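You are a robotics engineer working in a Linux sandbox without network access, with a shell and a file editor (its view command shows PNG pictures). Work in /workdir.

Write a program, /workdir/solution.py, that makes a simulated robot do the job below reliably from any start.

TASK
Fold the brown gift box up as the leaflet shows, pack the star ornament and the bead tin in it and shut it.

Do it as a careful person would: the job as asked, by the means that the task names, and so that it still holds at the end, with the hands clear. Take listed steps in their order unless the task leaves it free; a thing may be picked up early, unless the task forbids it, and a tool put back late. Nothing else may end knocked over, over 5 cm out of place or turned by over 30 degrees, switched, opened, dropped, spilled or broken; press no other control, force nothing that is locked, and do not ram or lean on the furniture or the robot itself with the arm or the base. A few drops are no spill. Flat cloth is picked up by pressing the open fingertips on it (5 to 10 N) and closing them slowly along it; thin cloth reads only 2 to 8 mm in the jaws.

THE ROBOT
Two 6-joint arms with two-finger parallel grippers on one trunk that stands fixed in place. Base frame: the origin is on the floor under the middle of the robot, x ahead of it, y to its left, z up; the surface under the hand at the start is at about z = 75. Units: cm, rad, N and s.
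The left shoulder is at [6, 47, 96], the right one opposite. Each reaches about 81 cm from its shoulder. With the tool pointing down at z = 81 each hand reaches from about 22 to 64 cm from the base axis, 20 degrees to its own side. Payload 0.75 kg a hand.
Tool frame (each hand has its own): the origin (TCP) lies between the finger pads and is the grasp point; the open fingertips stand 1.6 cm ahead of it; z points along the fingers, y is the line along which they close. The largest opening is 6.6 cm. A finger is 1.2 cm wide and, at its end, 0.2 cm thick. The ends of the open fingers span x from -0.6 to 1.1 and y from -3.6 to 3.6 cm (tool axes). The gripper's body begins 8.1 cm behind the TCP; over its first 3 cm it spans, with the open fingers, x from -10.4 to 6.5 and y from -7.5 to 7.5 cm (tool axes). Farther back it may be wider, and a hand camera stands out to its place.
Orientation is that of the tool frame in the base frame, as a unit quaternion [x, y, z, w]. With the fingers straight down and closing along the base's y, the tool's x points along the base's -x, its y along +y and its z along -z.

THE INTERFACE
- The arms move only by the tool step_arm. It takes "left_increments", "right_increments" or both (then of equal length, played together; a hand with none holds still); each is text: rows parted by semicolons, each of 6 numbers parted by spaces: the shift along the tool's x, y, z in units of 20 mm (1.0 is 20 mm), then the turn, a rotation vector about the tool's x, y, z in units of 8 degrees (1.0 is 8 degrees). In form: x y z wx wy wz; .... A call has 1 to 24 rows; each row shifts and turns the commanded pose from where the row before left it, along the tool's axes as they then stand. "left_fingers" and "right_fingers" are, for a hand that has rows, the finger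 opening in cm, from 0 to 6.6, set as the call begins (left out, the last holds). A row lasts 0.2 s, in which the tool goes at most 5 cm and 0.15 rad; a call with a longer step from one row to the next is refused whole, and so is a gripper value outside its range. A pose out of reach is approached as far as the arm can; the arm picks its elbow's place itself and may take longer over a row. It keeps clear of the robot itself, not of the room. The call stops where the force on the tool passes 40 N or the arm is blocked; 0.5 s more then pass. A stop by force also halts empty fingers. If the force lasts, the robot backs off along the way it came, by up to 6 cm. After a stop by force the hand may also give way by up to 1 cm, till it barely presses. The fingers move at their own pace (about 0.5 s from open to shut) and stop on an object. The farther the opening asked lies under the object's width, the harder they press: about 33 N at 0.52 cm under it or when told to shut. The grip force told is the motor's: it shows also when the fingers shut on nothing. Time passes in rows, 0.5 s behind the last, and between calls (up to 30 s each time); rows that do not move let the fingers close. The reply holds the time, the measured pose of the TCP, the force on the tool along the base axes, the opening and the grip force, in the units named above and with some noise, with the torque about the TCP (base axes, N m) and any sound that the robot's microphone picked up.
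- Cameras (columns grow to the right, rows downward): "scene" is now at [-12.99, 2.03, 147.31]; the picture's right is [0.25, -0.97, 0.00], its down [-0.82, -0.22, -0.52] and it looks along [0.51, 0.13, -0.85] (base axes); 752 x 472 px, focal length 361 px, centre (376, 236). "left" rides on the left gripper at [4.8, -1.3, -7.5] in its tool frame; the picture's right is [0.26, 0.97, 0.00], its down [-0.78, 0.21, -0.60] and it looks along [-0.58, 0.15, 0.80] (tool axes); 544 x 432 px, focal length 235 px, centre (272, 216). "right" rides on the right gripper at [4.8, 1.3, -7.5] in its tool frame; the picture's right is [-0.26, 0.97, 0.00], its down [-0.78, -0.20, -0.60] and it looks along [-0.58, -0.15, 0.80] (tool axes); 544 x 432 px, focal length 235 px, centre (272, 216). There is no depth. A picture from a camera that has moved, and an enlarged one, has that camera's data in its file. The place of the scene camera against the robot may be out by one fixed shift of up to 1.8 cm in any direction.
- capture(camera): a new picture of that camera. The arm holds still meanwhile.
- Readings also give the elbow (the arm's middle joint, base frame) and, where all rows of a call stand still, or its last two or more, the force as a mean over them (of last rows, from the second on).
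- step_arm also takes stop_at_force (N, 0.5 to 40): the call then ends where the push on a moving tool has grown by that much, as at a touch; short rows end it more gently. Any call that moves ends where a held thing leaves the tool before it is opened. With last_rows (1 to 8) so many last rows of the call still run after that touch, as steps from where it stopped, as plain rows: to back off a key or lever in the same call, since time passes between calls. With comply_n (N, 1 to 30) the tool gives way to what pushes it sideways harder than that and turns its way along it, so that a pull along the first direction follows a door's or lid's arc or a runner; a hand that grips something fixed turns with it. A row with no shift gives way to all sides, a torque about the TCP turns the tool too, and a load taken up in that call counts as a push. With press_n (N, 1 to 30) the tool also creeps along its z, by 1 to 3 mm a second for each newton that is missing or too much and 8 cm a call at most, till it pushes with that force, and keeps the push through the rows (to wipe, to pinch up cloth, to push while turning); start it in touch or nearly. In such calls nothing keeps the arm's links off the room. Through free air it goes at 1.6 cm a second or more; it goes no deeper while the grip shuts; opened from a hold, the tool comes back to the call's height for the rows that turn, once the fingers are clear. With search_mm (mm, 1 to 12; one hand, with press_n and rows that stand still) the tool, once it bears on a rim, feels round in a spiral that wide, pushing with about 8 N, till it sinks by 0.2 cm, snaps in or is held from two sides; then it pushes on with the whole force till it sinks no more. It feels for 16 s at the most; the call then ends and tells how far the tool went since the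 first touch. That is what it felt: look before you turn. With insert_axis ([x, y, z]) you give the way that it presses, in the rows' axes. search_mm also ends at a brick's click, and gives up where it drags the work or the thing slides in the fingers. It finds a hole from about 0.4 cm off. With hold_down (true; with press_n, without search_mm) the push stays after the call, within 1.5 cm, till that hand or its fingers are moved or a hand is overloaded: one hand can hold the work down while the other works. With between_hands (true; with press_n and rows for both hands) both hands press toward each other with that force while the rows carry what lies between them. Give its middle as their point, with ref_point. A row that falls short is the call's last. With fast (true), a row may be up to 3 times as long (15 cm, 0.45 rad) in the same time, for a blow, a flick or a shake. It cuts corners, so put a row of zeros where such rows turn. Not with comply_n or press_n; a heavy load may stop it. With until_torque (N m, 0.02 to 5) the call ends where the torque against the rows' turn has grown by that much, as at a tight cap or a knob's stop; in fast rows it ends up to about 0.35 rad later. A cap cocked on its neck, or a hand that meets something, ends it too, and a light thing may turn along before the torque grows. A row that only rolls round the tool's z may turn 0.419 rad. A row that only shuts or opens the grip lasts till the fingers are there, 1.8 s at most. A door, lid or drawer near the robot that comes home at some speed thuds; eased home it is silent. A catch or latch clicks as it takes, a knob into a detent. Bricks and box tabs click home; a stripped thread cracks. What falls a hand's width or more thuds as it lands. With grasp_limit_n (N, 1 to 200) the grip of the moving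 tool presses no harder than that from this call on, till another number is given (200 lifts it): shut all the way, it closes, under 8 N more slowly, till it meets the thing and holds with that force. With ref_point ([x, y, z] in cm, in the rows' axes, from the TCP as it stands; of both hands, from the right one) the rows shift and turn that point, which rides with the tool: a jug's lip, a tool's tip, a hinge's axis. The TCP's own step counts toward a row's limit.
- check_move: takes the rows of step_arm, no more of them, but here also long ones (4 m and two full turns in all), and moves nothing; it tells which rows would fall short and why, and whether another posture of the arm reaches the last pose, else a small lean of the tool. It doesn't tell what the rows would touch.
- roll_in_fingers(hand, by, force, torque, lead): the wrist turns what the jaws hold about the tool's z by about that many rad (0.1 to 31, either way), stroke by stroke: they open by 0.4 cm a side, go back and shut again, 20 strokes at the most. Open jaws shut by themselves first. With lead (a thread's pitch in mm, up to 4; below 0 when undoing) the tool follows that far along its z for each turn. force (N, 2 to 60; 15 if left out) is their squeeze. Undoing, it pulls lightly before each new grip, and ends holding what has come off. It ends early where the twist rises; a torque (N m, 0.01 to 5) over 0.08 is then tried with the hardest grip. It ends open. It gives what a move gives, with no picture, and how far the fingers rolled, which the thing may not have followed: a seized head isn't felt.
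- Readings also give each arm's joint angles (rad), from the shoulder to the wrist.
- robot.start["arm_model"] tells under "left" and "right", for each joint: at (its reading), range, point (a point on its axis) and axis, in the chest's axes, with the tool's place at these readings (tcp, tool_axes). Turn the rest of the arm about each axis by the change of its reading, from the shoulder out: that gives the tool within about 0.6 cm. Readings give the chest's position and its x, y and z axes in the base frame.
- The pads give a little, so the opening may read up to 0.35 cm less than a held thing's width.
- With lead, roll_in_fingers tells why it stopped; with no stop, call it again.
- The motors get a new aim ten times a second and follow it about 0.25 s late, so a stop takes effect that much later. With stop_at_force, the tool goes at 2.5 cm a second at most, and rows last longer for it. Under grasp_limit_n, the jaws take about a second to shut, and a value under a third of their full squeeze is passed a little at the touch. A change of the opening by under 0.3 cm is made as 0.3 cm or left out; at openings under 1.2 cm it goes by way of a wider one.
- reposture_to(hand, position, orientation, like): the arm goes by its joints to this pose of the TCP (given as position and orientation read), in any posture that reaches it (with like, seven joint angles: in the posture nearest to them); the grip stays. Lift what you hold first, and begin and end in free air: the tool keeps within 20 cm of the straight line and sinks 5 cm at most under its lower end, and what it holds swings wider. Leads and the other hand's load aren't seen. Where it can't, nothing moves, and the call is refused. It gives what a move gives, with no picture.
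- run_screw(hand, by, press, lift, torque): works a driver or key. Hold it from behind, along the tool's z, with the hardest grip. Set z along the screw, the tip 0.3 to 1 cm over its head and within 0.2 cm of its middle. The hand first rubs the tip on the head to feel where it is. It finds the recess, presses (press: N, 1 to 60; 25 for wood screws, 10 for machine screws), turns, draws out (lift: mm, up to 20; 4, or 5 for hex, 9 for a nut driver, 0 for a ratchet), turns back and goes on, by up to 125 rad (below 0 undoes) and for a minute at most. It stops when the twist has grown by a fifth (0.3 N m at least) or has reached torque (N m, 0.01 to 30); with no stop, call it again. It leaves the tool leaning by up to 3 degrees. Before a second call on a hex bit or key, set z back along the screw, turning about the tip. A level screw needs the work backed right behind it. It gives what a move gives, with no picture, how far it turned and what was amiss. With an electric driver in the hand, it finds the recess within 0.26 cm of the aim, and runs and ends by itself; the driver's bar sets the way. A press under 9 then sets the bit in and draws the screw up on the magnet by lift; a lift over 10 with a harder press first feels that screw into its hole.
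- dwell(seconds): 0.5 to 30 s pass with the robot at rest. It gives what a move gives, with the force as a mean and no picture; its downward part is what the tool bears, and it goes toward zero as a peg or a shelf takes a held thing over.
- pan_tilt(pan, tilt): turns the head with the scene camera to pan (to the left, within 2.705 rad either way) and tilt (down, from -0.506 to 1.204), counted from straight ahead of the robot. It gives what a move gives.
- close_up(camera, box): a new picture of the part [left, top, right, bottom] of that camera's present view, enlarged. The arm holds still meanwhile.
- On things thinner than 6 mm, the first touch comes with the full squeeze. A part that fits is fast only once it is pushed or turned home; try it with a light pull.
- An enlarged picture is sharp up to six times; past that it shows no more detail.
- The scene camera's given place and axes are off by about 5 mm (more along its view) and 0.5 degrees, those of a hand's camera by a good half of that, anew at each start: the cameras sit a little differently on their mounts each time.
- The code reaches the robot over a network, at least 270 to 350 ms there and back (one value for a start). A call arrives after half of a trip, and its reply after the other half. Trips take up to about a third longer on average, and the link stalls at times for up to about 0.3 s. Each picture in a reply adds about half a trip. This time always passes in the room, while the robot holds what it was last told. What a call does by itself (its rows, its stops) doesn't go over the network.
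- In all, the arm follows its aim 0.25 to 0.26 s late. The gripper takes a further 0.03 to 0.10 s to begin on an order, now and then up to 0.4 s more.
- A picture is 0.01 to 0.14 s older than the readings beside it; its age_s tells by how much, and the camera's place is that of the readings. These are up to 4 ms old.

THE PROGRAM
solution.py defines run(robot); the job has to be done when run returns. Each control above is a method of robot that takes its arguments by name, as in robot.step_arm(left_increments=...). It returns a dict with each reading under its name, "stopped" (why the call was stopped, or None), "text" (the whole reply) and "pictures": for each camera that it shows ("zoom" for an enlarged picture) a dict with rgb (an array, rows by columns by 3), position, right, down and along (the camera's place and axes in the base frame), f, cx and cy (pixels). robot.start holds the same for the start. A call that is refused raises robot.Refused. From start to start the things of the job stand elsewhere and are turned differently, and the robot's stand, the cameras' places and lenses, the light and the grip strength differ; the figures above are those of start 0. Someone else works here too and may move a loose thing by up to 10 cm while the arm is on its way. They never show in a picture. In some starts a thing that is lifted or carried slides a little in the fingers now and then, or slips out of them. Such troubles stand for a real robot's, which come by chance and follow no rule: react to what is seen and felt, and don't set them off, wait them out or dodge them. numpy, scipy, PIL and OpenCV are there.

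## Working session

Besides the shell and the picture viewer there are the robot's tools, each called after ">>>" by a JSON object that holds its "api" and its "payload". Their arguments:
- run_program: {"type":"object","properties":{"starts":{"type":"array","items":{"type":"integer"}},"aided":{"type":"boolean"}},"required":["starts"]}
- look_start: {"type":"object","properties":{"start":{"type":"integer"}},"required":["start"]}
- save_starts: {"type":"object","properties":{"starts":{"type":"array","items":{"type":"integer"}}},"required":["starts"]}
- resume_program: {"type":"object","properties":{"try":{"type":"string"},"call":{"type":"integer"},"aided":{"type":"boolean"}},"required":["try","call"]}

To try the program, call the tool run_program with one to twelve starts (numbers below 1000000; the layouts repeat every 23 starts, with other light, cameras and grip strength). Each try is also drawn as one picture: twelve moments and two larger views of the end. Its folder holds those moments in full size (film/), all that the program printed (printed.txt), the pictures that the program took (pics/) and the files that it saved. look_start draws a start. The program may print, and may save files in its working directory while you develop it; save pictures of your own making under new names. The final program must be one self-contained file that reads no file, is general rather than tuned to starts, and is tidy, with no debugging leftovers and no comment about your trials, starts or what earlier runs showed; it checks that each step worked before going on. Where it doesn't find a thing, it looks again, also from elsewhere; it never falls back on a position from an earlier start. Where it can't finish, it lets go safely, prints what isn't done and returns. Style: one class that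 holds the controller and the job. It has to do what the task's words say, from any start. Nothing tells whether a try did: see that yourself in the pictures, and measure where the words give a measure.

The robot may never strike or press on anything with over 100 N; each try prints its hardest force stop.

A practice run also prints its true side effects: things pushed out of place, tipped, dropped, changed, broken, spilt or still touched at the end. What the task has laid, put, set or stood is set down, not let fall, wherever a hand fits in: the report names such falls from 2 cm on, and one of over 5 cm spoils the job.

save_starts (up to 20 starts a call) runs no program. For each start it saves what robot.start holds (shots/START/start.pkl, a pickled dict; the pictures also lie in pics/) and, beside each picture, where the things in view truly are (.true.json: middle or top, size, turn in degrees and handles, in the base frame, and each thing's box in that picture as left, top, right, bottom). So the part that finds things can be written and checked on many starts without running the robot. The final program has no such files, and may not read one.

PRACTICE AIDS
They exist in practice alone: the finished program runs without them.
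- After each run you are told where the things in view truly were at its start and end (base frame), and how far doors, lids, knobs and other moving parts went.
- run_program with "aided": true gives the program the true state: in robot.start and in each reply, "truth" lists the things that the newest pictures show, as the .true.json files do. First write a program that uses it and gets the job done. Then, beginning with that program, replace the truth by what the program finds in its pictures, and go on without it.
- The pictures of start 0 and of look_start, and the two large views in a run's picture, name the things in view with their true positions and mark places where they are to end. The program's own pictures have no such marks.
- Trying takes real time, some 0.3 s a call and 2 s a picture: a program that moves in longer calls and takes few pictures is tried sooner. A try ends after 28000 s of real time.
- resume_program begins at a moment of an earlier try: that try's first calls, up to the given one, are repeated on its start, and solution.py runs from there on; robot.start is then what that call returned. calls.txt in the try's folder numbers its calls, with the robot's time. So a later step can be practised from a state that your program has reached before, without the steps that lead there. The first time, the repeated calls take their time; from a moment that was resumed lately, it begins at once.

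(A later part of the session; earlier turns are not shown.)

```bash
cd /workdir && sed -n 108,212p src/f_job.py; cat src/d_vision.py
```

```text
        poses = (shift(*spot, MAT_HEIGHT) @ rz(heading) @ shift(back, 0, 19) @ ry(back - 10) @ rz(180) @ DOWN
                 for back in range(10, 40, 4))
        self.travel(hand, next((pose for pose in poses if self.solve(hand, pose)[1] > 3), PARKED[hand]), WIDE)
        return self.snap(hand)

    def pinch(self, name, angle, way):
        """Break a crease of the flat card: one finger bears on this side of it, the other prises the edge up.

        The card is thin, so each finger first feels how high it lands, which tells the roll that sets both down.
        """
        hand, rise, span = way.hand, LENGTHS[name] * sin(angle), LENGTHS[name] * cos(angle)
        jaws, press = span + 1.25, down(15 if angle > 6 else 20)

        def pivot(height, roll, opening=jaws):
            return astride(name, way, -.5, height, roll, -opening / 2)

        def touch(pose, finger):
            self.go(hand, pose, (pose, press), pace=.5, wait=1)
            return apply(self.tip(hand, True), [(0, finger, 0)])[0, 2] - TIP_HALF_WIDTH * abs(sin(way.lean))

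        self.reach(way, pivot(rise + 3, 0), WIDE)
        self.settle(hand, pivot(rise + 1.3, -2), jaws=jaws)
        mat = touch(pivot(jaws * sin(7), -7), jaws / 2)
        card = touch(pivot(mat + CARD, 2), -jaws / 2)
        sag = (self.tip(hand, True) - self.tip(hand))[2, 1]
        level = np.clip(np.degrees((mat - card) / jaws - sag), -6, 1) - .2 + min(angle, 10) / 4
        self.go(hand, (pivot(card, level), press))
        self.expect({name: .5 * angle + 20})
        squeeze = dict(jaws=span - .9, grasp_limit_n=7 if angle < 2.5 else 11)
        self.go(hand, *[(pivot(card, level, jaws - closed), press) for closed in np.linspace(0, .85, 5)], wait=1, **squeeze)
        caught, rolls = self.opening(hand), level + np.r_[np.linspace(.6, 3, 5), np.linspace(4.5, 24, 9), np.linspace(27.6, 43, 5)]
        if caught > span - .4:
            self.go(hand, *[(pivot(card + .004 * roll, roll, min(caught, span + .6)), press) for roll in rolls], **squeeze)
            self.pause(2.5)
        self.go(hand, above(self.tip(hand), 1.3), jaws=self.opening(hand), pace=.7)
        self.go(hand, above(self.tip(hand), .5), pivot(4.5, 0), jaws=WIDE, free=True)
        self.engaged.remove(hand)

    def gather(self, name, way):
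        """Shut the jaws round a side that is partly up, so that it rises between them."""
        self.reach(way, astride(name, way, 2, 6), WIDE)
        hand, angle, length = way.hand, self.angle(name), LENGTHS[name]
        rise, span = length * sin(angle), length * cos(angle)
        foot = astride(name, way, -.4, .3, 0, -span / 2 - .55)
        self.settle(hand, above(foot, rise + .5), jaws=span + 1.1)
        self.go(hand, foot, (foot, down(6)), pace=.7)
        self.expect({name: 50})
        self.arms[hand].gripping = True
        self.go(hand, (astride(name, way, -.2, .3, 0, -span / 2), down(6)), jaws=0, grasp_limit_n=10, wait=3)
        self.go(hand, *[astride(name, way, (length - rise / sin(a) / 2) * cos(a), .25 + .9 * (length * sin(a) - rise))
                        for a in np.linspace(angle, 90, 9)], jaws=0, grasp_limit_n=20, pace=.5, wait=2)
        self.seize(hand)

    def fold_side(self, name):
        angle, bending = self.angle(name), self.stages['bend', name]
        if angle < 22:
            return self.pinch(name, angle, *self.begin(('pinch', name)))
        if angle < 62:
            way, = self.begin(('pinch', name), bending.table.min(0))
            self.survey()
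            self.gather(name, way)
            out = self.tip(way.hand, measured=True)[2, 3] - CARD / 2
            self.haul(way.hand, bending.table[(slice(None), *way.index)] + bending.later)
        else:
            (way,), out = self.begin(('bend', name)), 3.
            self.take(way, lambda: side_grip(name, way, self.angle(name)))
        self.expect({name: 80})
        self.go(way.hand, *[side_grip(name, way, angle, out) for angle in np.linspace(90, 130, 6)],
                (side_grip(name, way, SIDE_BEND, out), down(16)))
        self.pause(5)
        self.go(way.hand, *[side_grip(name, way, angle, out) for angle in np.linspace(130, 82, 7)])
        self.haul(way.hand, bending.later)

    def fold_ear(self, name):
        side = PANELS[name].parent
        if self.locked():
            way, holder = self.begin(('ear again', name))
            self.hold_front(holder)
        else:
            way, holder = self.begin(('ear', name))
            self.bear_on(holder, finger_on(holder, CARD), 8)
        self.take(way, lambda: ear_grip(name, way, self.angle(name), self.angle(side)))
        upright = max(86, self.angle(side))
        self.overbend(way.hand, name, lambda angle: ear_grip(name, way, angle, upright), EAR_BEND, 86)

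    def loosen_inner(self):
        self.pinch('inner', self.angle(*ROLLED), *self.begin(('pinch', 'inner')))

    def curl_front(self):
        """Curl the inner wall over, then raise the front wall by it while the other hand keeps the base down."""
        raising = self.stages['raise', ]
        way, = self.begin(('curl',), raising.table.min(0))
        self.survey()
        self.take(way, lambda: inner_grip(way, [self.angle(name) for name in ROLLED]), 2.2, 1.9)
        self.expect(dict(top=15, inner=58))
        self.go(way.hand, *[inner_grip(way, angles) for angles in CURL[:3]], pace=1)
        self.haul(way.hand, raising.table[(slice(None), *way.index)] + raising.later, .1)
        self.go(way.hand, *[(inner_grip(way, angles), down(3)) for angles in CURL[3:]], pace=1)
        self.expect(dict(zip(ROLLED, CURL[-1])))
        _, holder = self.choose(('raise',), held=way)[0]
        self.bear_on(holder, finger_on(holder, CARD), 12)
        self.expect(dict(front=26, top=3, inner=52))
        self.go(way.hand, *[(inner_grip(way, angles), 5 * face(angles[0])) for angles in RAISE], pace=1)
        self.pause(3.5)
        self.go(way.hand, inner_grip(way, (24, 10, 46)), pace=1)

    # ------------------------------------------------------------------------ the eyes

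    def camera_pose(self, view):
        error = self.state[ERRORS[view.camera]]
        askew = twist((0, 0, 0), error[3:6])
        if view.camera == 'scene':
            return shift(*error[:3]) @ view.pose @ askew
        mount = self.arms[view.camera].mount
        return self.tool(view.camera, view.joints) @ inverse(TIP_TO_TOOL) @ askew @ TIP_TO_TOOL @ mount

    def pixels(self, view, points):
        return project(view, inverse(self.camera_pose(view)), points)

    def snap(self, camera, around=None):
        """Take a picture; that of the scene camera is enlarged around the given points, else around the box."""
        if camera == 'scene':
            rims = np.vstack([rim_points(self.shape()), rim_points({**self.shape(), **self.unsure})])
            seen = self.pixels(self.head, apply(self.box(), rims) if around is None else around)
            low, high = seen.min(0) - 14, seen.max(0) + 14
            corners = np.r_[np.maximum(low, 0), np.minimum(high, self.head.size)]
            picture = self.call('close_up', camera=camera, box=[int(value) for value in corners])['pictures']['zoom']
        else:
            picture = self.call('capture', camera=camera)['pictures'][camera]
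        view = develop(camera, picture)
        if camera != 'scene':
            view.joints = self.joints(camera)
            if self.arms[camera].mount is None:
                self.arms[camera].mount = camera_mount(view)
        return view

    def evidence(self, view):
        """+1 for card on the mat, -1 for bare mat, 0 for what tells nothing."""
        if self.mat is None:
            return view.card - view.green
        camera, (width, height) = self.camera_pose(view), view.size
        rays = np.c_[(grid(range(0, height, 4), range(0, width, 4))[:, ::-1] + 1.5 - view.centre) / view.focus,
                     np.ones(-(-width // 4) * -(-height // 4))] @ camera[:3, :3].T
        ground = camera[:3, 3] + rays * ((camera[2, 3] - MAT_HEIGHT) / np.maximum(-rays[:, 2], 1e-3))[:, None]
        free = ((ground[:, :2] > self.mat[0] + 1) & (ground[:, :2] < self.mat[1] - 1)).all(1)
        free &= clearance(ground[:, None], 1., self.clutter) > 0
        free = cv2.resize(free.reshape(-1, -(-width // 4)).astype(np.float32), (width, height))
        return view.card * free - view.green

    def search(self, view, image, points, weights, place, height, spans, steps):
        """The place (x, y, yaw) near a guess where weighted points collect the most from an image, and that sum."""
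        camera = inverse(self.camera_pose(view))
        scale = view.focus / max(5., np.linalg.norm(apply(camera, [(*place[:2], height)])))
        for step in steps:
            soft = np.pad(cv2.GaussianBlur(image, (0, 0), max(.5, .4 * step[0] * scale)), 1)
            offsets = grid(*(np.arange(-round(span / size), round(span / size) + 1) * size
                             for span, size in zip(spans, (step[0], *step))))
            scores = []
            for part in np.array_split(offsets, len(offsets) // 2000 + 1):
                seen = project(view, camera @ lying(place + part, height), points)
                column, row = np.moveaxis(np.clip(np.rint(seen), -1, view.size).astype(int) + 1, -1, 0)
                scores.append(soft[row, column] @ weights)
            scores = np.concatenate(scores)
            best = np.argmax(scores - .002 * np.linalg.norm(offsets / (1, 1, 5), axis=1) / step[0] ** .5)
            place, spans = place + offsets[best], (step[0], step[0], min(spans[2], step[1]))
        return place, scores[best]

    def sight_box(self, view, spans):
        """Find the box roughly by its silhouette and pull the estimate toward it; tells how well it matched."""
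        shape, camera = self.shape(), self.camera_pose(view)
        eye, bare = (inverse(self.box()) @ camera)[:3, 3], ~carried_by(self.unsure)[PIECES.panel]
        for state in (shape, {**shape, **self.unsure}):
            bare &= np.isinf(first_hit(panel_frames(state), eye, rim_points(shape, -.5), -1))
        points = np.vstack([rim_points(shape, inset)[bare] for inset in (.5, -.5)])
        steps = [step for step in ((1.6, 6), (.6, 2), (.25, .8)) if step[0] < spans[0] / 2]
        place, score = self.search(view, self.evidence(view), points, np.repeat((1, -1), bare.sum()) / len(points),
                                   self.state[PLACE].copy(), MAT_HEIGHT, spans, steps)
        if view.camera == 'scene':
            self.state[PLACE] = place
            return score
        rays, prior = apply(inverse(camera) @ lying(place, MAT_HEIGHT), points), (self.state.copy(), inverse(self.spread))
        inside = (np.abs(project(view, np.eye(4), rays) / view.size - .5) < .5).all(1)
        for _ in range(3):
            camera, model = self.camera_pose(view), apply(self.box(), points[inside])
            ways = [unit(np.cross(rays[inside] @ camera[:3, :3].T, camera[:3, axis])) for axis in (0, 1)]
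            self.update([(self.sensitivity(view, model, across, 0), ((camera[:3, 3] - model) * across).sum(1), np.ones(len(model)))
                         for across in ways], *prior)
        return score

    def sensitivity(self, view, points, across, panels):
        """How far points of the box seem to move along `across` for each number of the estimate."""
        def about(pivots, axes):
            return np.einsum('ni,nki->nk', across, np.cross(axes, points[:, None] - pivots))

        frames, camera = self.box() @ panel_frames(self.shape()), self.camera_pose(view)
        rates = np.zeros((len(points), len(self.state)))
        rates[:, PLACE] = np.c_[across[:, :2], np.radians(about(frames[0, :3, 3], [(0, 0, 1)]))]
        rates[:, ANGLES] = np.radians(about(frames[1:, :3, 3], frames[1:, :3, 0])) * CARRIES[panels, 1:]
        if view.camera == 'scene':
            rates[:, ERRORS['scene']] = -np.c_[across, about(camera[:3, 3], camera[:3, :3].T)]
        else:
            error = self.state[ERRORS[view.camera]]
            tips = self.tool(view.camera, view.joints) @ inverse(TIP_TO_TOOL)
            pivots, axes = joint_axes(view.camera, view.joints + error[6:])
            rates[:, ERRORS[view.camera]] = -np.c_[across, about(tips[:3, 3], tips[:3, :3].T), about(pivots + error[:3], axes)]
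        return rates

    def update(self, rows, prior, information):
        """One Gauss-Newton step on rows of (sensitivity, offset, weight); gives the new information matrix."""
        rates, offsets, weights = (np.concatenate(part) for part in zip(*rows))
        total = information + rates.T @ (rates * weights[:, None])
        self.state += np.linalg.solve(total, rates.T @ (weights * offsets) + information @ (prior - self.state))
        return total

    def edges(self, view, shape, panels, reach):
        """Look for the visible outline pieces of some panels within about `reach` of where they should be."""
        camera, frames = self.camera_pose(view), self.box() @ panel_frames(shape)
        eye, chosen = camera[:3, 3], np.flatnonzero(panels[PIECES.panel])
        frame = frames[PIECES.panel[chosen]]
        along, outward, points = (np.einsum('nij,nj->ni', frame[:, :3, :3], part[chosen])
                                  for part in (PIECES.along, PIECES.outward, PIECES.centre))
        points = points + frame[:, :3, 3]
        across = unit(np.cross(along, points - eye))
        across *= np.sign((across * outward).sum(1))[:, None]
        slant = (frame[:, :3, 2] * across).sum(1)
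        points = points + frame[:, :3, 2] * np.sign(slant)[:, None] * CARD / 2
        cut_face = CARD * np.abs(slant) * (((eye - points) * outward).sum(1) > 0)
        depth = first_hit(frames, eye, points + .06 * across, PIECES.panel[chosen])
        distance, bare = (points - eye) @ camera[:3, 2], np.isinf(depth)
        inside = (np.abs(project(view, inverse(camera), points) / view.size - .5) < .485).all(1)
        keep = inside & (distance > 3) & (depth > -.25) & (bare | ~PIECES.crease[chosen])
        chosen, points, along, across, cut_face, distance, bare = (
            part[keep] for part in (chosen, points, along, across, cut_face, distance, bare))
        step = np.maximum(.06, distance / view.focus)[:, None]
        count = int(np.clip(2.2 * reach / .06, 3, 18)) + 7
        offsets = np.arange(-count, count + 1) * step
        lines = points[:, None] + along[:, None] * (PIECES.size[chosen, None] * np.linspace(-.4, .4, 6))[..., None]
        seen = project(view, inverse(camera), lines[:, None] + (offsets[..., None] * across[:, None])[:, :, None])
        score = edge_scores(view, seen, bare, np.rint(cut_face[:, None] / step).astype(int))
        peak = (score[:, 1:-1] >= score[:, :-2]) & (score[:, 1:-1] > score[:, 2:])
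        gated = score[:, 1:-1] * peak * np.exp(-.5 * (offsets[:, 1:-1] / np.maximum(reach, 1.2 * step)) ** 2)
        rows, best = np.arange(len(score)), gated.argmax(1) + 1
        before, at, after = (score[rows, best + k] for k in (-1, 0, 1))
        offset = offsets[rows, best] + step[:, 0] * np.clip(.5 * (before - after) / np.minimum(before - 2 * at + after, -1e-6), -.5, .5)
        return Record(panel=PIECES.panel[chosen], size=PIECES.size[chosen], points=points, across=across, offset=offset,
                      strength=np.minimum(gated.max(1, initial=0), 1), pixel=distance / view.focus,
                      open=sample(view.open, seen[:, count]).mean(1) > .9)

    def fit(self, views, panels, reaches):
        """Refine the whole estimate on the edges of some panels; gives the new information matrix."""
        prior, information = self.state.copy(), inverse(self.spread)
        for reach in reaches:
            rows = []
            for view in views:
                found = self.edges(view, self.shape(), panels, reach)
                weight = found.size * (found.strength > .2) * found.strength / (.15 ** 2 + (1.5 * found.pixel) ** 2)
                weight /= 1 + (found.offset / (reach / 2.5 + found.pixel / 2)) ** 2
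                rows.append((self.sensitivity(view, found.points, found.across, found.panel), found.offset, weight))
            total = self.update(rows, prior, information)
        return total

    def coverage(self, view, shape, evidence):
        """The evidence for card inside the box's outline, in square cm."""
        corners = apply(self.box() @ panel_frames(shape), np.pad(OUTLINES, ((0, 0), (0, 0), (0, 1))))
        camera = inverse(self.camera_pose(view))
        mask = np.zeros(evidence.shape, np.uint8)
        for outline in apply(camera, corners):
            outline = clip_near(outline)
            if len(outline):
                cv2.fillPoly(mask, [np.rint(8 * project(view, np.eye(4), outline)).astype(np.int32)], 1, shift=3)
        distance = np.linalg.norm(apply(camera, self.box()[None, :3, 3]))
        return cv2.sumElems(evidence * mask)[0] * (distance / view.focus) ** 2

    def scan(self, views):
        """Try the unsure creases at all their angles, from how they should be and from how they were; keep the best."""
        names, expected = [name for name in NAMES if name in self.unsure], self.shape()
        evidence = [self.evidence(view) for view in views]

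        def support(creases, shape):
            panels = carried_by(creases)
            total = -sum(min(abs(shape[name] - expected[name]), 20) for name in names) / 10
            for view, image in zip(views, evidence):
                found = self.edges(view, shape, panels, .12)
                total += (found.size * found.open * (found.strength - .3)).sum() + .5 * self.coverage(view, shape, image)
            return total

        def improve(shape):
            for name in [name for name in names if name != 'top'] * min(len(names), 2):
                trials = [{**shape, name: angle} for angle in np.arange(-12, 97, 2.5)]
                child = {'back': 'lid', 'lid': 'flap', 'front': 'inner'}.get(name)
                if child in names:
                    trials += [{**trial, child: shape[child] + shape[name] - trial[name]} for trial in trials[::2]]
                shape = max(trials, key=partial(support, [name]))
            return shape

        starts = [expected, {**expected, **self.unsure}][:len(names)]
        self.state[ANGLES] = list(max(map(improve, starts), key=partial(support, names)).values())

    def refit(self, views, searching=False):
        """Bring the estimate up to date from pictures taken while the box lay still; a search settles the unsure creases."""
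        self.doubt(PLACE, (.25, .25, 1) if self.engaged else (1, 1, 3))
        self.doubt(ANGLES, [12. if name in self.unsure and name != 'top' else 1.5 for name in NAMES[1:]])
        for index in [ANGLES.start + NAMES.index(name) - 1 for name in ('top', 'inner')] * self.locked():
            self.spread[index] = self.spread[:, index] = 0
            self.state[index], self.spread[index, index] = 90, .1
        for view in views:
            self.doubt(ERRORS[view.camera], 0 if view.camera == 'scene' else ARM_DRIFT)
        if searching and self.unsure:
            self.fit(views, ~carried_by(self.unsure), (.5, .3, .2))
            self.scan(views)
            self.unsure = {}
        self.spread = inverse(self.fit(views, np.ones(len(NAMES), bool), (.5, .35, .25, .18, .14, .14)))

    def locate(self):
        """Look for the box all over the mat, turning the head till it is seen."""
        for pan, tilt in ((-.15, .95), (-.45, .9), (.2, .9), (0, .7)):
            self.call('pan_tilt', pan=pan, tilt=tilt)
            self.state[PLACE] = 0
            if self.survey():
                self.state[PLACE] = (*self.mat.mean(0), 0)
                if self.sight_box(self.head, (*np.ptp(self.mat, axis=0) / 2 - 5, 180)) > LEAST_MATCH:
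                    return
        raise RuntimeError('the box is not to be seen')

    def look_down(self):
        """A picture from the head in which the box has been sighted, and whether the box lay where it was thought to."""
        stayed = True
        for _ in range(3):
            before, view = self.state[PLACE].copy(), self.snap('scene')
            if self.sight_box(view, (13, 13, 30)) < LEAST_MATCH:
                self.clear_away()
                self.locate()
            elif np.abs((self.state[PLACE] - before) / (1.5, 1.5, 5)).max() < 1:
                break
            stayed = False
        return view, stayed

    def survey(self):
        """Find the mat and what else lies on it; whatever is beyond its sides counts as occupied."""
        self.head = view = develop('scene', self.call('capture', camera='scene')['pictures']['scene'])
        xs, ys = np.arange(18, 90, .5), np.arange(-75, 55, .5)
        seen = self.pixels(view, grid(xs, ys, [MAT_HEIGHT])).reshape(len(xs), len(ys), 2)
        green = cv2.morphologyEx((sample(view.green, seen) > .5).astype(np.uint8), cv2.MORPH_CLOSE, np.ones((3, 3)))
        _, labels, stats, _ = cv2.connectedComponentsWithStats(green)
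        rows, columns = np.nonzero(green.astype(bool) & (stats[labels, cv2.CC_STAT_AREA] > 200))
        if not len(rows):
            return False
        self.mat = np.percentile(np.c_[xs[rows], ys[columns]], (.3, 99.7), axis=0)
        (near, right), (far, left) = self.mat
        self.clutter = []
        if self.state[PLACE].any():
            ground = grid(xs, ys, [MAT_HEIGHT])
            rays = unit(ground - self.camera_pose(view)[:3, 3])
            box = clearance((ground[:, None] - rays[:, None] * np.arange(0, 26, 1.5)[:, None]), 1.1,
                            panel_blocks(self.shape(), self.box())) < 0
            other = ((ground[:, :2] > self.mat[0] + .7) & (ground[:, :2] < (min(far, 62), left - .7))).all(1) & ~box
            other = other.reshape(green.shape) & ~green.astype(bool)
            other = cv2.morphologyEx(other.astype(np.uint8), cv2.MORPH_OPEN, np.ones((5, 5)))
            for contour in cv2.findContours(other, cv2.RETR_EXTERNAL, cv2.CHAIN_APPROX_SIMPLE)[0]:
                centre, size, yaw = cv2.minAreaRect(np.c_[xs[contour[:, 0, 1]], ys[contour[:, 0, 0]]].astype(np.float32))
                half = np.array(size) / 2 + .3
                self.clutter.append(block((*-half, -1), (*half, 2.4), shift(*centre, MAT_HEIGHT) @ rz(yaw)))
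        self.obstacles = self.clutter + [
            block((-99, -199, 0), (19, 199, 84.5)), block((72, -199, 0), (199, 199, 140)),
            block((30, -199, 0), (199, right - 2, 85)), block((0, left + 1, 0), (199, 199, 81))]
        return True

    def find_thing(self, name, view, guess, spans):
        """Where the star or the tin is seen, with the height that it stands at, or None."""
        thing = THINGS[name]
        turns = 36 if name == 'star ornament' else 0
        place, height = np.array(guess, float), MAT_HEIGHT + BOARD_HEIGHT
        for steps in ([(.7, 12), (.2, 4)], [(.2, 3), (.07, 1)]):
            place, score = self.search(view, getattr(view, thing.colour), *thing.marks, place, height, (*spans, turns), steps)
            height, spans, turns = self.floor(place), (.8, .8), min(turns, 6)
        return Record(place=place, height=height, score=score) if score > .45 else None

    def floor(self, place):
        """The height of what lies under a place: the base of the box, the board or the mat."""
        point = np.array([(*place[:2], MAT_HEIGHT)])
        if np.abs(apply(inverse(self.box()), point)[0, :2]).max() < 7.6:
            return MAT_HEIGHT + CARD
        boards = [part for part in self.clutter if part[2][:2].max() > 6.5]
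        return MAT_HEIGHT + BOARD_HEIGHT * (clearance(point, 0, boards) < 0)
```

```bash
cd /workdir && cat src/c_control.py; cat devrun.py
```

```text
# ---------------------------------------------------------------------------- the program

# The estimate holds the box's place, its creases, and the errors of each camera and of the arm that bears it.
PLACE, ANGLES = slice(0, 3), slice(3, 17)
ERRORS = {'left': slice(17, 29), 'right': slice(29, 41), 'scene': slice(41, 47)}
ARM_DOUBT = (.35, .35, .3, .008, .008, .008, .012, .01, .01, .04, .03, .03)
ARM_DRIFT = (.05,) * 3 + (.001,) * 9
SCENE_DOUBT = (1.2,) * 3 + (.01,) * 3
LEAST_MATCH, LENIENCY = .25, 4.5
MOVE_COST = 2


class GiftBoxJob:
    """The controller of both arms, the eyes, the planner and the steps of the job.

    A step that goes wrong raises RuntimeError; the hands then let go, the box is looked at and the step is tried anew.
    """

    def __init__(self, robot):
        self.robot, self.reply = robot, robot.start
        self.state = np.zeros(47)
        self.spread = np.diag(np.r_[5, 5, 10, [.3] * 14, ARM_DOUBT, ARM_DOUBT, SCENE_DOUBT] ** 2)
        self.unsure = {}
        self.arms = {hand: Record(command=self.reading(hand), aim=self.joints(hand), trend=np.zeros(6), bias=np.zeros(6),
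                                  load=np.zeros(3), flip=0., gripping=False, holding=False, mount=None)
                     for hand in HANDS}
        self.engaged, self.clicks = [], 0
        self.head = self.mat = self.places = None
        self.obstacles, self.clutter, self.things = [], [], {}
        self.stages, self.chosen = job_stages(), None

    # ------------------------------------------------------------------------ the estimate

    def box(self):
        return lying(self.state[PLACE], MAT_HEIGHT)

    def shape(self):
        return dict(zip(NAMES[1:], self.state[ANGLES]))

    def angle(self, *names):
        return sum(self.shape()[name] for name in names)

    def doubt(self, index, deviation):
        index = np.arange(len(self.state))[index]
        self.spread[index, index] += np.square(deviation)

    def expect(self, angles):
        """Note where creases should come to rest; the next look checks them over their whole range."""
        for name, angle in angles.items():
            self.unsure.setdefault(name, self.angle(name))
            self.state[ANGLES][NAMES.index(name) - 1] = angle

    # ------------------------------------------------------------------------ the arms

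    def reading(self, hand):
        pose = shift(*self.reply[f'{hand}_position'])
        pose[:3, :3] = Rotation.from_quat(self.reply[f'{hand}_orientation']).as_matrix()
        return pose

    def joints(self, hand):
        return backward(hand, self.reading(hand))[0]

    def opening(self, hand):
        return self.reply[f'{hand}_opening']

    def tool(self, hand, joints):
        """Where the tool truly is at these joint readings."""
        error = self.state[ERRORS[hand]]
        return shift(*error[:3]) @ forward(hand, joints + error[6:])[-1]

    def solve(self, hand, tool):
        error = self.state[ERRORS[hand]]
        joints, slack = backward(hand, shift(*-error[:3]) @ tool)
        return joints - error[6:], slack

    def attainable(self, hand, tool):
        joints, slack = self.solve(hand, tool)
        return slack > .25 and joint_margin(joints) > .01

    def tool_for(self, hand, tip):
        return self.box() @ tip @ rz(self.arms[hand].flip) @ TIP_TO_TOOL

    def tip(self, hand, measured=False):
        """The tip frame that a hand aims at, or has got to."""
        tool = self.tool(hand, self.joints(hand) if measured else self.arms[hand].aim)
        return inverse(self.box()) @ tool @ inverse(rz(self.arms[hand].flip) @ TIP_TO_TOOL)

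    def interpolate(self, hand, steps, pace, swing):
        """Joint angles and forces, row by row, for steps that are tip frames or pairs of one and a force."""
        arm = self.arms[hand]
        rows, pose, load = [(arm.aim, arm.load)], self.tool(hand, arm.aim), arm.load
        for step in steps:
            tip, force = step if isinstance(step, tuple) else (step, np.zeros(3))
            goal, force = self.tool_for(hand, tip), self.box()[:3, :3] @ force
            count = max(np.linalg.norm(goal[:3, 3] - pose[:3, 3]) / pace, np.linalg.norm(force - load) / 6,
                        np.degrees(np.linalg.norm(rotation_between(pose, goal))) / swing, 1)
            for part in np.linspace(0, 1, int(np.ceil(count - .05)) + 1)[1:]:
                between = blend(pose, goal, part)
                joints = self.solve(hand, between)[0]
                if not self.attainable(hand, between) or np.abs(joints - rows[-1][0]).max() > 1:
                    raise RuntimeError(f'the {hand} arm cannot reach that far')
                rows.append((joints, load + part * (force - load)))
            pose, load = goal, force
        return rows[1:]

    def compensate(self, hand, joints, force):
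        """The pose to command so that the soft, sticking joints reach their aim and bear the force."""
        arm = self.arms[hand]
        change = joints - arm.aim
        arm.aim, arm.load, arm.trend = joints, force, np.clip(arm.trend + change / .002, -1, 1)
        points, axes = joint_axes(hand, joints)
        place = forward(hand, joints)[-1][:3, 3]
        give = np.cross(axes, place - points) @ force / JOINT_STIFFNESS
        friction = np.array([4, .25 * np.hypot(*(place - SHOULDER[hand])[:2]), 7.5, 3, 2, 6]) * 1e-3
        held = np.clip(np.abs(give) / friction, 0, 1) * (np.abs(change) < .002)
        return forward(hand, joints - arm.bias + give + friction * arm.trend * (1 - held))[-1]

    def call(self, control, **arguments):
        try:
            reply = getattr(self.robot, control)(**arguments)
        except self.robot.Refused as refusal:
            raise RuntimeError(f'{control} was refused: {refusal}') from None
        self.reply = {**self.reply, **reply}
        self.clicks += reply['text'].count('click')
        return reply

    def pause(self, seconds):
        self.call('dwell', seconds=seconds)

    def forget_command(self, hand):
        arm = self.arms[hand]
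        arm.command, arm.aim, arm.trend, arm.load = self.reading(hand), self.joints(hand), np.zeros(6), np.zeros(3)

    def send(self, commands, jaws, **options):
        """Play the commanded poses of one or both hands together; card that is only pushed may slide off the fingers."""
        last, rows = {hand: self.arms[hand].command for hand in commands}, []
        for index in range(max(map(len, commands.values()))):
            goals = {hand: poses[min(index, len(poses) - 1)] for hand, poses in commands.items()}
            count = 1 + int(max(max(np.linalg.norm((goals[hand] - last[hand])[:3, 3]) / 4.9,
                                    np.linalg.norm(rotation_between(last[hand], goals[hand])) / .147) for hand in goals))
            rows += [{hand: blend(last[hand], goals[hand], (k + 1) / count) for hand in goals} for k in range(count)]
            last = goals
        options.update({f'{hand}_fingers': float(np.clip(width, 0, WIDE)) for hand, width in jaws.items() if width is not None})
        for first in range(0, len(rows), 24):
            for hand in commands:
                poses = [row[hand] for row in rows[first:first + 24]]
                options[f'{hand}_increments'] = increments([self.arms[hand].command] + poses)
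                self.arms[hand].command = poses[-1]
            reply = self.call('step_arm', **options)
            slip = re.search(r'row (\d+) \((\w+) hand\): the held thing left', reply['stopped'] or '')
            if slip and not self.arms[slip[2]].holding:
                rest = {hand: [self.arms[hand].command] for hand in HANDS}
                rest.update({hand: [row[hand] for row in rows[first + int(slip[1]) - 1:]] for hand in commands})
                for hand in HANDS:
                    self.arms[hand].command = self.reading(hand)
                return self.send(rest, jaws)
            halted = [hand for hand in HANDS if reply['stopped'] or f'{hand} hand out of reach' in reply['text']]
            for hand in halted:
                self.forget_command(hand)
            if halted:
                raise RuntimeError(reply['stopped'] or 'a move fell short')

    def play(self, rows, jaws, free=False, **options):
        before = {hand: self.arms[hand].aim for hand in rows}
        self.send({hand: [self.compensate(hand, *row) for row in rows[hand]] for hand in rows}, jaws, **options)
        for hand in rows if free else ():
            arm = self.arms[hand]
            miss = np.clip(self.joints(hand) - arm.aim, -.02, .02) * (np.abs(arm.aim - before[hand]) > .01)
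            arm.bias = np.clip(arm.bias + .4 * miss, -.04, .04)

    def go(self, hand, *steps, jaws=None, pace=3., swing=6.5, wait=0, **options):
        """Move one hand; `free` tells that it ends in free air, where its steady miss can be learnt."""
        rows = self.interpolate(hand, steps, pace, swing)
        self.play({hand: rows + rows[-1:] * wait}, {hand: jaws}, **options)

    def go_together(self, paths, pace=3., swing=6.5):
        self.play({hand: self.interpolate(hand, steps, pace, swing) for hand, steps in paths.items()}, {})

    def settle(self, hand, *steps, jaws=None):
        """Move through free air and take out what miss is left."""
        arm = self.arms[hand]
        self.go(hand, *steps, jaws=jaws, free=True)
        self.engaged += [hand] * (hand not in self.engaged)
        for _ in range(3):
            if np.linalg.norm((self.tip(hand, True) - self.tip(hand))[:3, 3]) < .15:
                break
            miss, bias = self.joints(hand) - arm.aim, arm.bias
            arm.trend = np.where(np.abs(miss) > .002, -np.sign(miss), arm.trend)
            arm.bias = bias + .8 * miss
            self.go(hand, steps[-1])
            arm.bias = bias + .3 * miss

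    def grip(self, hand, jaws, rows=3, force=200):
        self.send({hand: [self.arms[hand].command] * rows}, {hand: jaws}, grasp_limit_n=force)

    def seize(self, hand, least=.1, most=.6, force=200):
        """Shut the jaws and make sure that what they hold is as thick as it should be."""
        self.arms[hand].gripping = True
        self.grip(hand, 0, 3 if force > 30 else 8, force)
        if not least < self.opening(hand) < most:
            raise RuntimeError(f'the {hand} jaws hold {self.opening(hand):.1f} cm')
        self.arms[hand].holding = True

    def elbow_room(self, hand, tools, opening):
        """How much nearer to the other arm a hand in these poses might come."""
        other = HANDS[1 - HANDS.index(hand)]
        centres, radii = arm_balls(hand, tools, opening)
        others, other_radii = arm_balls(other, self.tool(other, self.arms[other].aim), self.opening(other))
        gaps = cdist(centres.reshape(-1, 3), others).reshape(centres.shape[:-1] + (-1,)) - other_radii - radii[:, None]
        return gaps.min((-1, -2)) - ARM_GUARD

    def withdraw(self, hand, distance=4.5):
        """Let go and back out along the fingers, as far as there is room."""
        arm = self.arms[hand]
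        if hand not in self.engaged:
            return
        tip, jaws = self.tip(hand), max(2.5, self.opening(hand) + 1.6) if arm.gripping else None
        exits = [pose for pose in [back_off(tip, distance * part) for part in (1, .75, .5)] + [above(tip, 2)]
                 if self.attainable(hand, self.tool_for(hand, pose))]
        arm.gripping = arm.holding = False
        self.engaged.remove(hand)
        if exits:
            clear = max(exits, key=lambda pose: min(.5, self.elbow_room(hand, self.tool_for(hand, pose), jaws or 0)))
            self.go(hand, *[tip] * (2 if jaws else 1), clear, jaws=jaws, free=True)
        else:
            self.grip(hand, jaws)

    def travel(self, hand, goal, jaws=None):
        """Take the tool to a pose by the shortest of some joint-space routes that keeps clear of everything."""
        self.withdraw(hand)
        if not self.attainable(hand, goal):
            raise RuntimeError(f'the {hand} arm cannot reach that far')
        arm = self.arms[hand]

        def escapes(pose):
            home = unit(SHOULDER[hand][:2] - pose[:2, 3])
            poses = [shift(*home * back, up) @ pose for up, back in ((0, 0), (3, 0), (3, 4), (7, 2), (8, 9), (14, 6), (20, 14))]
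            return [self.solve(hand, pose)[0] for pose in poses if self.attainable(hand, pose)]

        end = self.solve(hand, goal)[0]
        starts, ends = escapes(self.tool(hand, arm.aim)) or [arm.aim], escapes(goal)
        routes = np.array([(arm.aim, a, middle, b, end) for a in starts for b in ends
                           for middle in ((a + b) / 2, self.solve(hand, PARKED[hand])[0])])
        samples = np.concatenate([np.linspace(routes[:, k], routes[:, k + 1], count, axis=1)[:, 1:]
                                  for k, count in enumerate((4, 9, 9, 4))], 1)
        tools, opening = self.tool(hand, samples), max(self.opening(hand), jaws or 0)
        between = self.elbow_room(hand, tools, opening)
        solids = [TABLE] + self.obstacles + panel_blocks(self.shape(), self.box())
        solids += panel_blocks({**self.shape(), **self.unsure}, self.box(), np.array(NAMES)[~carried_by(self.unsure)])
        gap = np.minimum(between, clearance(*arm_balls(hand, tools, opening), solids))
        length = np.linalg.norm(np.diff(routes, axis=1), axis=-1).sum(-1)
        for best in np.argsort(length + .1 * (np.maximum(0, 3 - gap) ** 2).sum(-1) + 5 * np.maximum(0, 1 - gap.min(-1)))[:12]:
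            if between[best].min() > 2 or self.allowed(hand, samples[best, 2:]):
                break
        else:
            raise RuntimeError(f'the {hand} arm has the other in its way')
        rows = [joints for a, b in zip(routes[best], routes[best, 1:])
                for joints in np.linspace(a, b, int(np.ceil(np.linalg.norm((b - a) * (1.5, 1.5, 1.2, 1, 1, 1)) / .125 - .01)) + 1)[1:]]
        self.play({hand: [(joints, np.zeros(3)) for joints in rows or [end]]}, {hand: jaws}, free=True)

    def allowed(self, hand, path):
        """Whether the robot's own guard lets a hand pass through these joint angles."""
        arm = self.arms[hand]
        rows = increments([arm.command, *forward(hand, path - arm.bias)[-1]])
        try:
            return 'other arm' not in self.robot.check_move(**{f'{hand}_increments': rows})['text']
        except self.robot.Refused:
            return False

    def parked(self, hand):
        return np.linalg.norm((self.tool(hand, self.arms[hand].aim) - PARKED[hand])[:3, 3]) < 4

    def park(self, hand):
        if not self.parked(hand):
            self.travel(hand, PARKED[hand])
"""Development wrapper: logs, checkpoints, and (aided) repairs the estimate from the truth."""
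import sys,os,pickle,time,copy,traceback; sys.path.insert(0,'/workdir')
from final import *
np.set_printoptions(precision=1,suppress=True,linewidth=220)
TN={'front':'front wall','top':'wall top','inner':'inner wall','back':'back wall','flap':'lid flap','right wing':'right lid wing','left wing':'left lid wing'}
SHORT=dict(zip(NAMES,'base front top inner back lid flap Rs Rf Rb Rw Ls Lf Lb Lw'.split()))
def parse(truths):
    T={}
    for t in truths:
        for k in t or (): T[k['name']]=k
    ang={n:T['brown gift box '+TN.get(n,n)]['now'] for n in NAMES[1:] if 'brown gift box '+TN.get(n,n) in T}
    b=T.get('brown gift box'); place=None
    if b: place=np.array([*b['centre'][:2],b['yaw']%360-180])
    return Record(angles=ang,place=place,tilt=b and b.get('tilt'),things={n:T[n] for n in THINGS if n in T},raw=T)
class Dev(GiftBoxJob):
    REPAIR=True; STOP=None; DETAIL=(); LOUD=False
    def __init__(s,robot):
        super().__init__(robot); s.calls=0; s.nfit=0; s.t0=time.time(); s.known={}; s.step=''; s.last_truth=robot.start.get('truth')
    def say(s,*a,quiet=False):
        for f in [open('log.txt','a')]+[sys.stdout]*(not quiet and s.LOUD): print('[%d %.0fs]'%(s.calls,s.reply['time_s']),*a,flush=True,file=f)
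    def hands(s): return ' '.join('%s op %.2f/%.0f r%.1f tip %s miss %s F %s'%(h[0],s.opening(h),s.reply[h+'_grasp_force'],np.degrees(np.arcsin(s.tip(h,True)[2,1])),np.array2string(s.tip(h,True)[:3,3],precision=2),(s.tip(h,True)-s.tip(h))[:3,3],np.round(s.box()[:3,:3].T@s.reply[h+'_ft_force']).astype(int)) for h in s.engaged)
    def attempt(s,aim,action,*a):
        def f():
            try: action(*a)
            except RuntimeError as e: s.say('TROUBLE',aim,e,'@',[l.name for l in traceback.extract_tb(e.__traceback__)][2:],quiet=True); raise
        return super().attempt(aim,f)
    def call(s,control,**a):
        s.calls+=1; r=super().call(control,**a)
        if r.get('pictures'): s.last_pic=next(iter(r['pictures'].values())); s.last_truth=r.get('truth')
        extra=[l for l in r['text'].split('\n') if l and not l.startswith(('time_s','left_','right_','chest','head pan','left joints','right joints','stops so far'))]
        if extra and control in('step_arm','dwell'): s.say('TEXT',' | '.join(extra)[:110])
        return r
    def snap(s,camera,around=None):
        v=super().snap(camera,around); v.raw=s.last_pic; v.truth=s.last_truth; return v
    def allowed(s,*a):
        s.calls+=1; ok=super().allowed(*a)
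        if not ok: s.say('route refused')
        return ok
    def pause(s,seconds):
        super().pause(seconds); s.peek('held')
    def peek(s,tag,force=False):
        if not(force or any(d in s.step for d in s.DETAIL)): return
        h=s.engaged[-1] if s.engaged else 'left'; v=s.snap(h); T=parse([v.truth]); s.npeek=getattr(s,'npeek',0)+1
        cv2.imwrite('p%03d.png'%s.npeek,v.raw['rgb'][...,::-1])
        s.say('peek',s.npeek,tag,T.place,T.tilt,' '.join('%s=%.0f'%(SHORT[n],a) for n,a in T.angles.items() if abs(a-s.known.get(n,0))>1.5),'|',s.hands(),quiet=True)
        s.known.update({n:a for n,a in T.angles.items() if abs(a-s.known.get(n,0))>1.5})
    def send(s,*a,**o):
        super().send(*a,**o)
        if s.engaged and not s.free:
            if any(d+'!' in s.DETAIL for d in s.step.split()): s.peek('go',True)
            else: s.say('  move',s.hands(),quiet=True)
    free=False
    def play(s,rows,jaws,free=False,**o):
        s.free=free
        try: super().play(rows,jaws,free,**o)
        finally: s.free=False
    def settle(s,*a,**k):
        d,s.DETAIL=s.DETAIL,()
        try: super().settle(*a,**k)
        finally: s.DETAIL=d
    def refit(s,views,searching=False):
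        released=searching
        s.nfit+=1; T=parse([v.truth for v in sorted(views,key=lambda v:v.camera)])
        rec=dict(state=s.state.copy(),spread=s.spread.copy(),unsure=dict(s.unsure),mat=s.mat,clutter=s.clutter,mount={h:s.arms[h].mount for h in HANDS},engaged=list(s.engaged),
                 views=[dict(camera=v.camera,joints=getattr(v,'joints',None),truth=v.truth,pic={k:(cv2.imencode('.png',x)[1] if k=='rgb' else x) for k,x in v.raw.items()}) for v in views],step=s.step,known=dict(s.known),released=released)
        t=time.time(); super().refit(views,released); t=time.time()-t; note=''
        if T.place is not None or T.angles:
            s.known.update(T.angles); err={n:s.angle(n)-x for n,x in T.angles.items()}; perr=s.state[PLACE]-T.place if T.place is not None else np.zeros(3)
            bad={n:e for n,e in err.items() if abs(e)>2.5 and n!='top' and not(n=='inner' and abs(e+err.get('top',0))<3)}
            note='true %s perr %s %s | '%(T.place,perr,'TILT%s'%T.tilt if T.tilt else '')+' '.join('%s=%.0f(%+.0f)'%(SHORT[n],T.angles[n],err[n]) for n in T.angles if n in rec['unsure'] or n in bad)
            if s.REPAIR and released and (max(map(abs,bad.values()),default=0)>5 or np.abs(perr/(.7,.7,2)).max()>1):
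                note+=' REPAIRED'; s.state,s.spread=rec['state'].copy(),rec['spread'].copy()
                if T.place is not None: s.state[PLACE]=T.place
                s.state[ANGLES]=[s.known.get(n,s.angle(n)) for n in NAMES[1:]]
                s.spread[:17]=0; s.spread[:,:17]=0; s.doubt(slice(0,17),[.05]*3+[.3]*14)
                s.spread=inverse(s.fit(views,np.ones(len(NAMES),bool),(.8,.5,.35,.25,.18,.14)))
        else: note='est %s '%s.state[PLACE]+' '.join('%s=%.0f'%(SHORT[n],s.angle(n)) for n in NAMES if n in rec['unsure'])
        rec['after']=s.state.copy(); pickle.dump(rec,open('fit%03d.pkl'%s.nfit,'wb'))
        s.say('fit',s.nfit,''.join(v.camera[0] for v in views),'%.0fs'%t,note)
    def begin(s,key,extra=0.):
        ways=super().begin(key,extra); s.step=' '.join(key)
        s.say('BEGIN',s.step,s.state[PLACE],'cost %.1f'%s.choose(key,extra)[1],[' '.join('%s'%v if k=='hand' else '%g'%v for k,v in vars(w).items() if k!='index') for w in ways]); return ways
    def haul(s,hand,*a):
        p=s.state[PLACE].copy(); super().haul(hand,*a); s.say('haul',hand,p,'->',s.state[PLACE])
    def find_thing(s,name,view,*a):
        f=super().find_thing(name,view,*a); T=parse([view.truth]).things.get(name); s.nthing=getattr(s,'nthing',0)+1
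        cv2.imwrite('t%02d.png'%s.nthing,view.raw['rgb'][...,::-1])
        s.say('thing',s.nthing,name,view.camera,f and (f.place,f.height,round(float(f.score),2)),T and (T['centre'],T['yaw'],T['tilt'])); return f
    def checkpoint(s):
        st={k:v for k,v in s.__dict__.items() if k not in('robot','stages','reply','last_pic','head','places')}
        st['head']=Record(camera='scene',pose=s.head.pose,focus=s.head.focus,centre=s.head.centre,size=s.head.size)
        st['reply']={k:v for k,v in s.reply.items() if k!='pictures'}; st['goal']=s.goal_index
        pickle.dump(st,open('ck%d.pkl'%s.calls,'wb'))
    def insist(s,goal,lack,step,tries):
        s.goal_index=[g[0] for g in s.goals()].index(goal)
        if s.goal_index<getattr(s,'first_goal',0): return True
        if s.STOP and s.STOP in goal: return False
        def logged():
            s.checkpoint(); s.say('GOAL',goal,'lack %.0f'%lack(),'real %.0f'%(time.time()-s.t0)); step()
        return super().insist(goal,lack,logged,min(tries,getattr(s,'TRIES',99)))
    def look_round(s):
        if not getattr(s,'resume',None): return super().look_round()
        st=pickle.load(open(s.resume,'rb')); s.first_goal=st.pop('goal'); st.pop('t0'); [st.pop(k,None) for k in list(st) if k.isupper() or k in('resume','first_goal')]; s.__dict__.update(st); s.unsure={}
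        for a in s.arms.values(): a.__dict__.setdefault('holding',False)
        s.plan()
def launch(robot,**o):
    d=Dev(robot); d.__dict__.update(o)
    try: d.run()
    except Exception: traceback.print_exc(file=sys.stdout)
    d.LOUD=True; d.say('END real %.0f'%(time.time()-d.t0))
```

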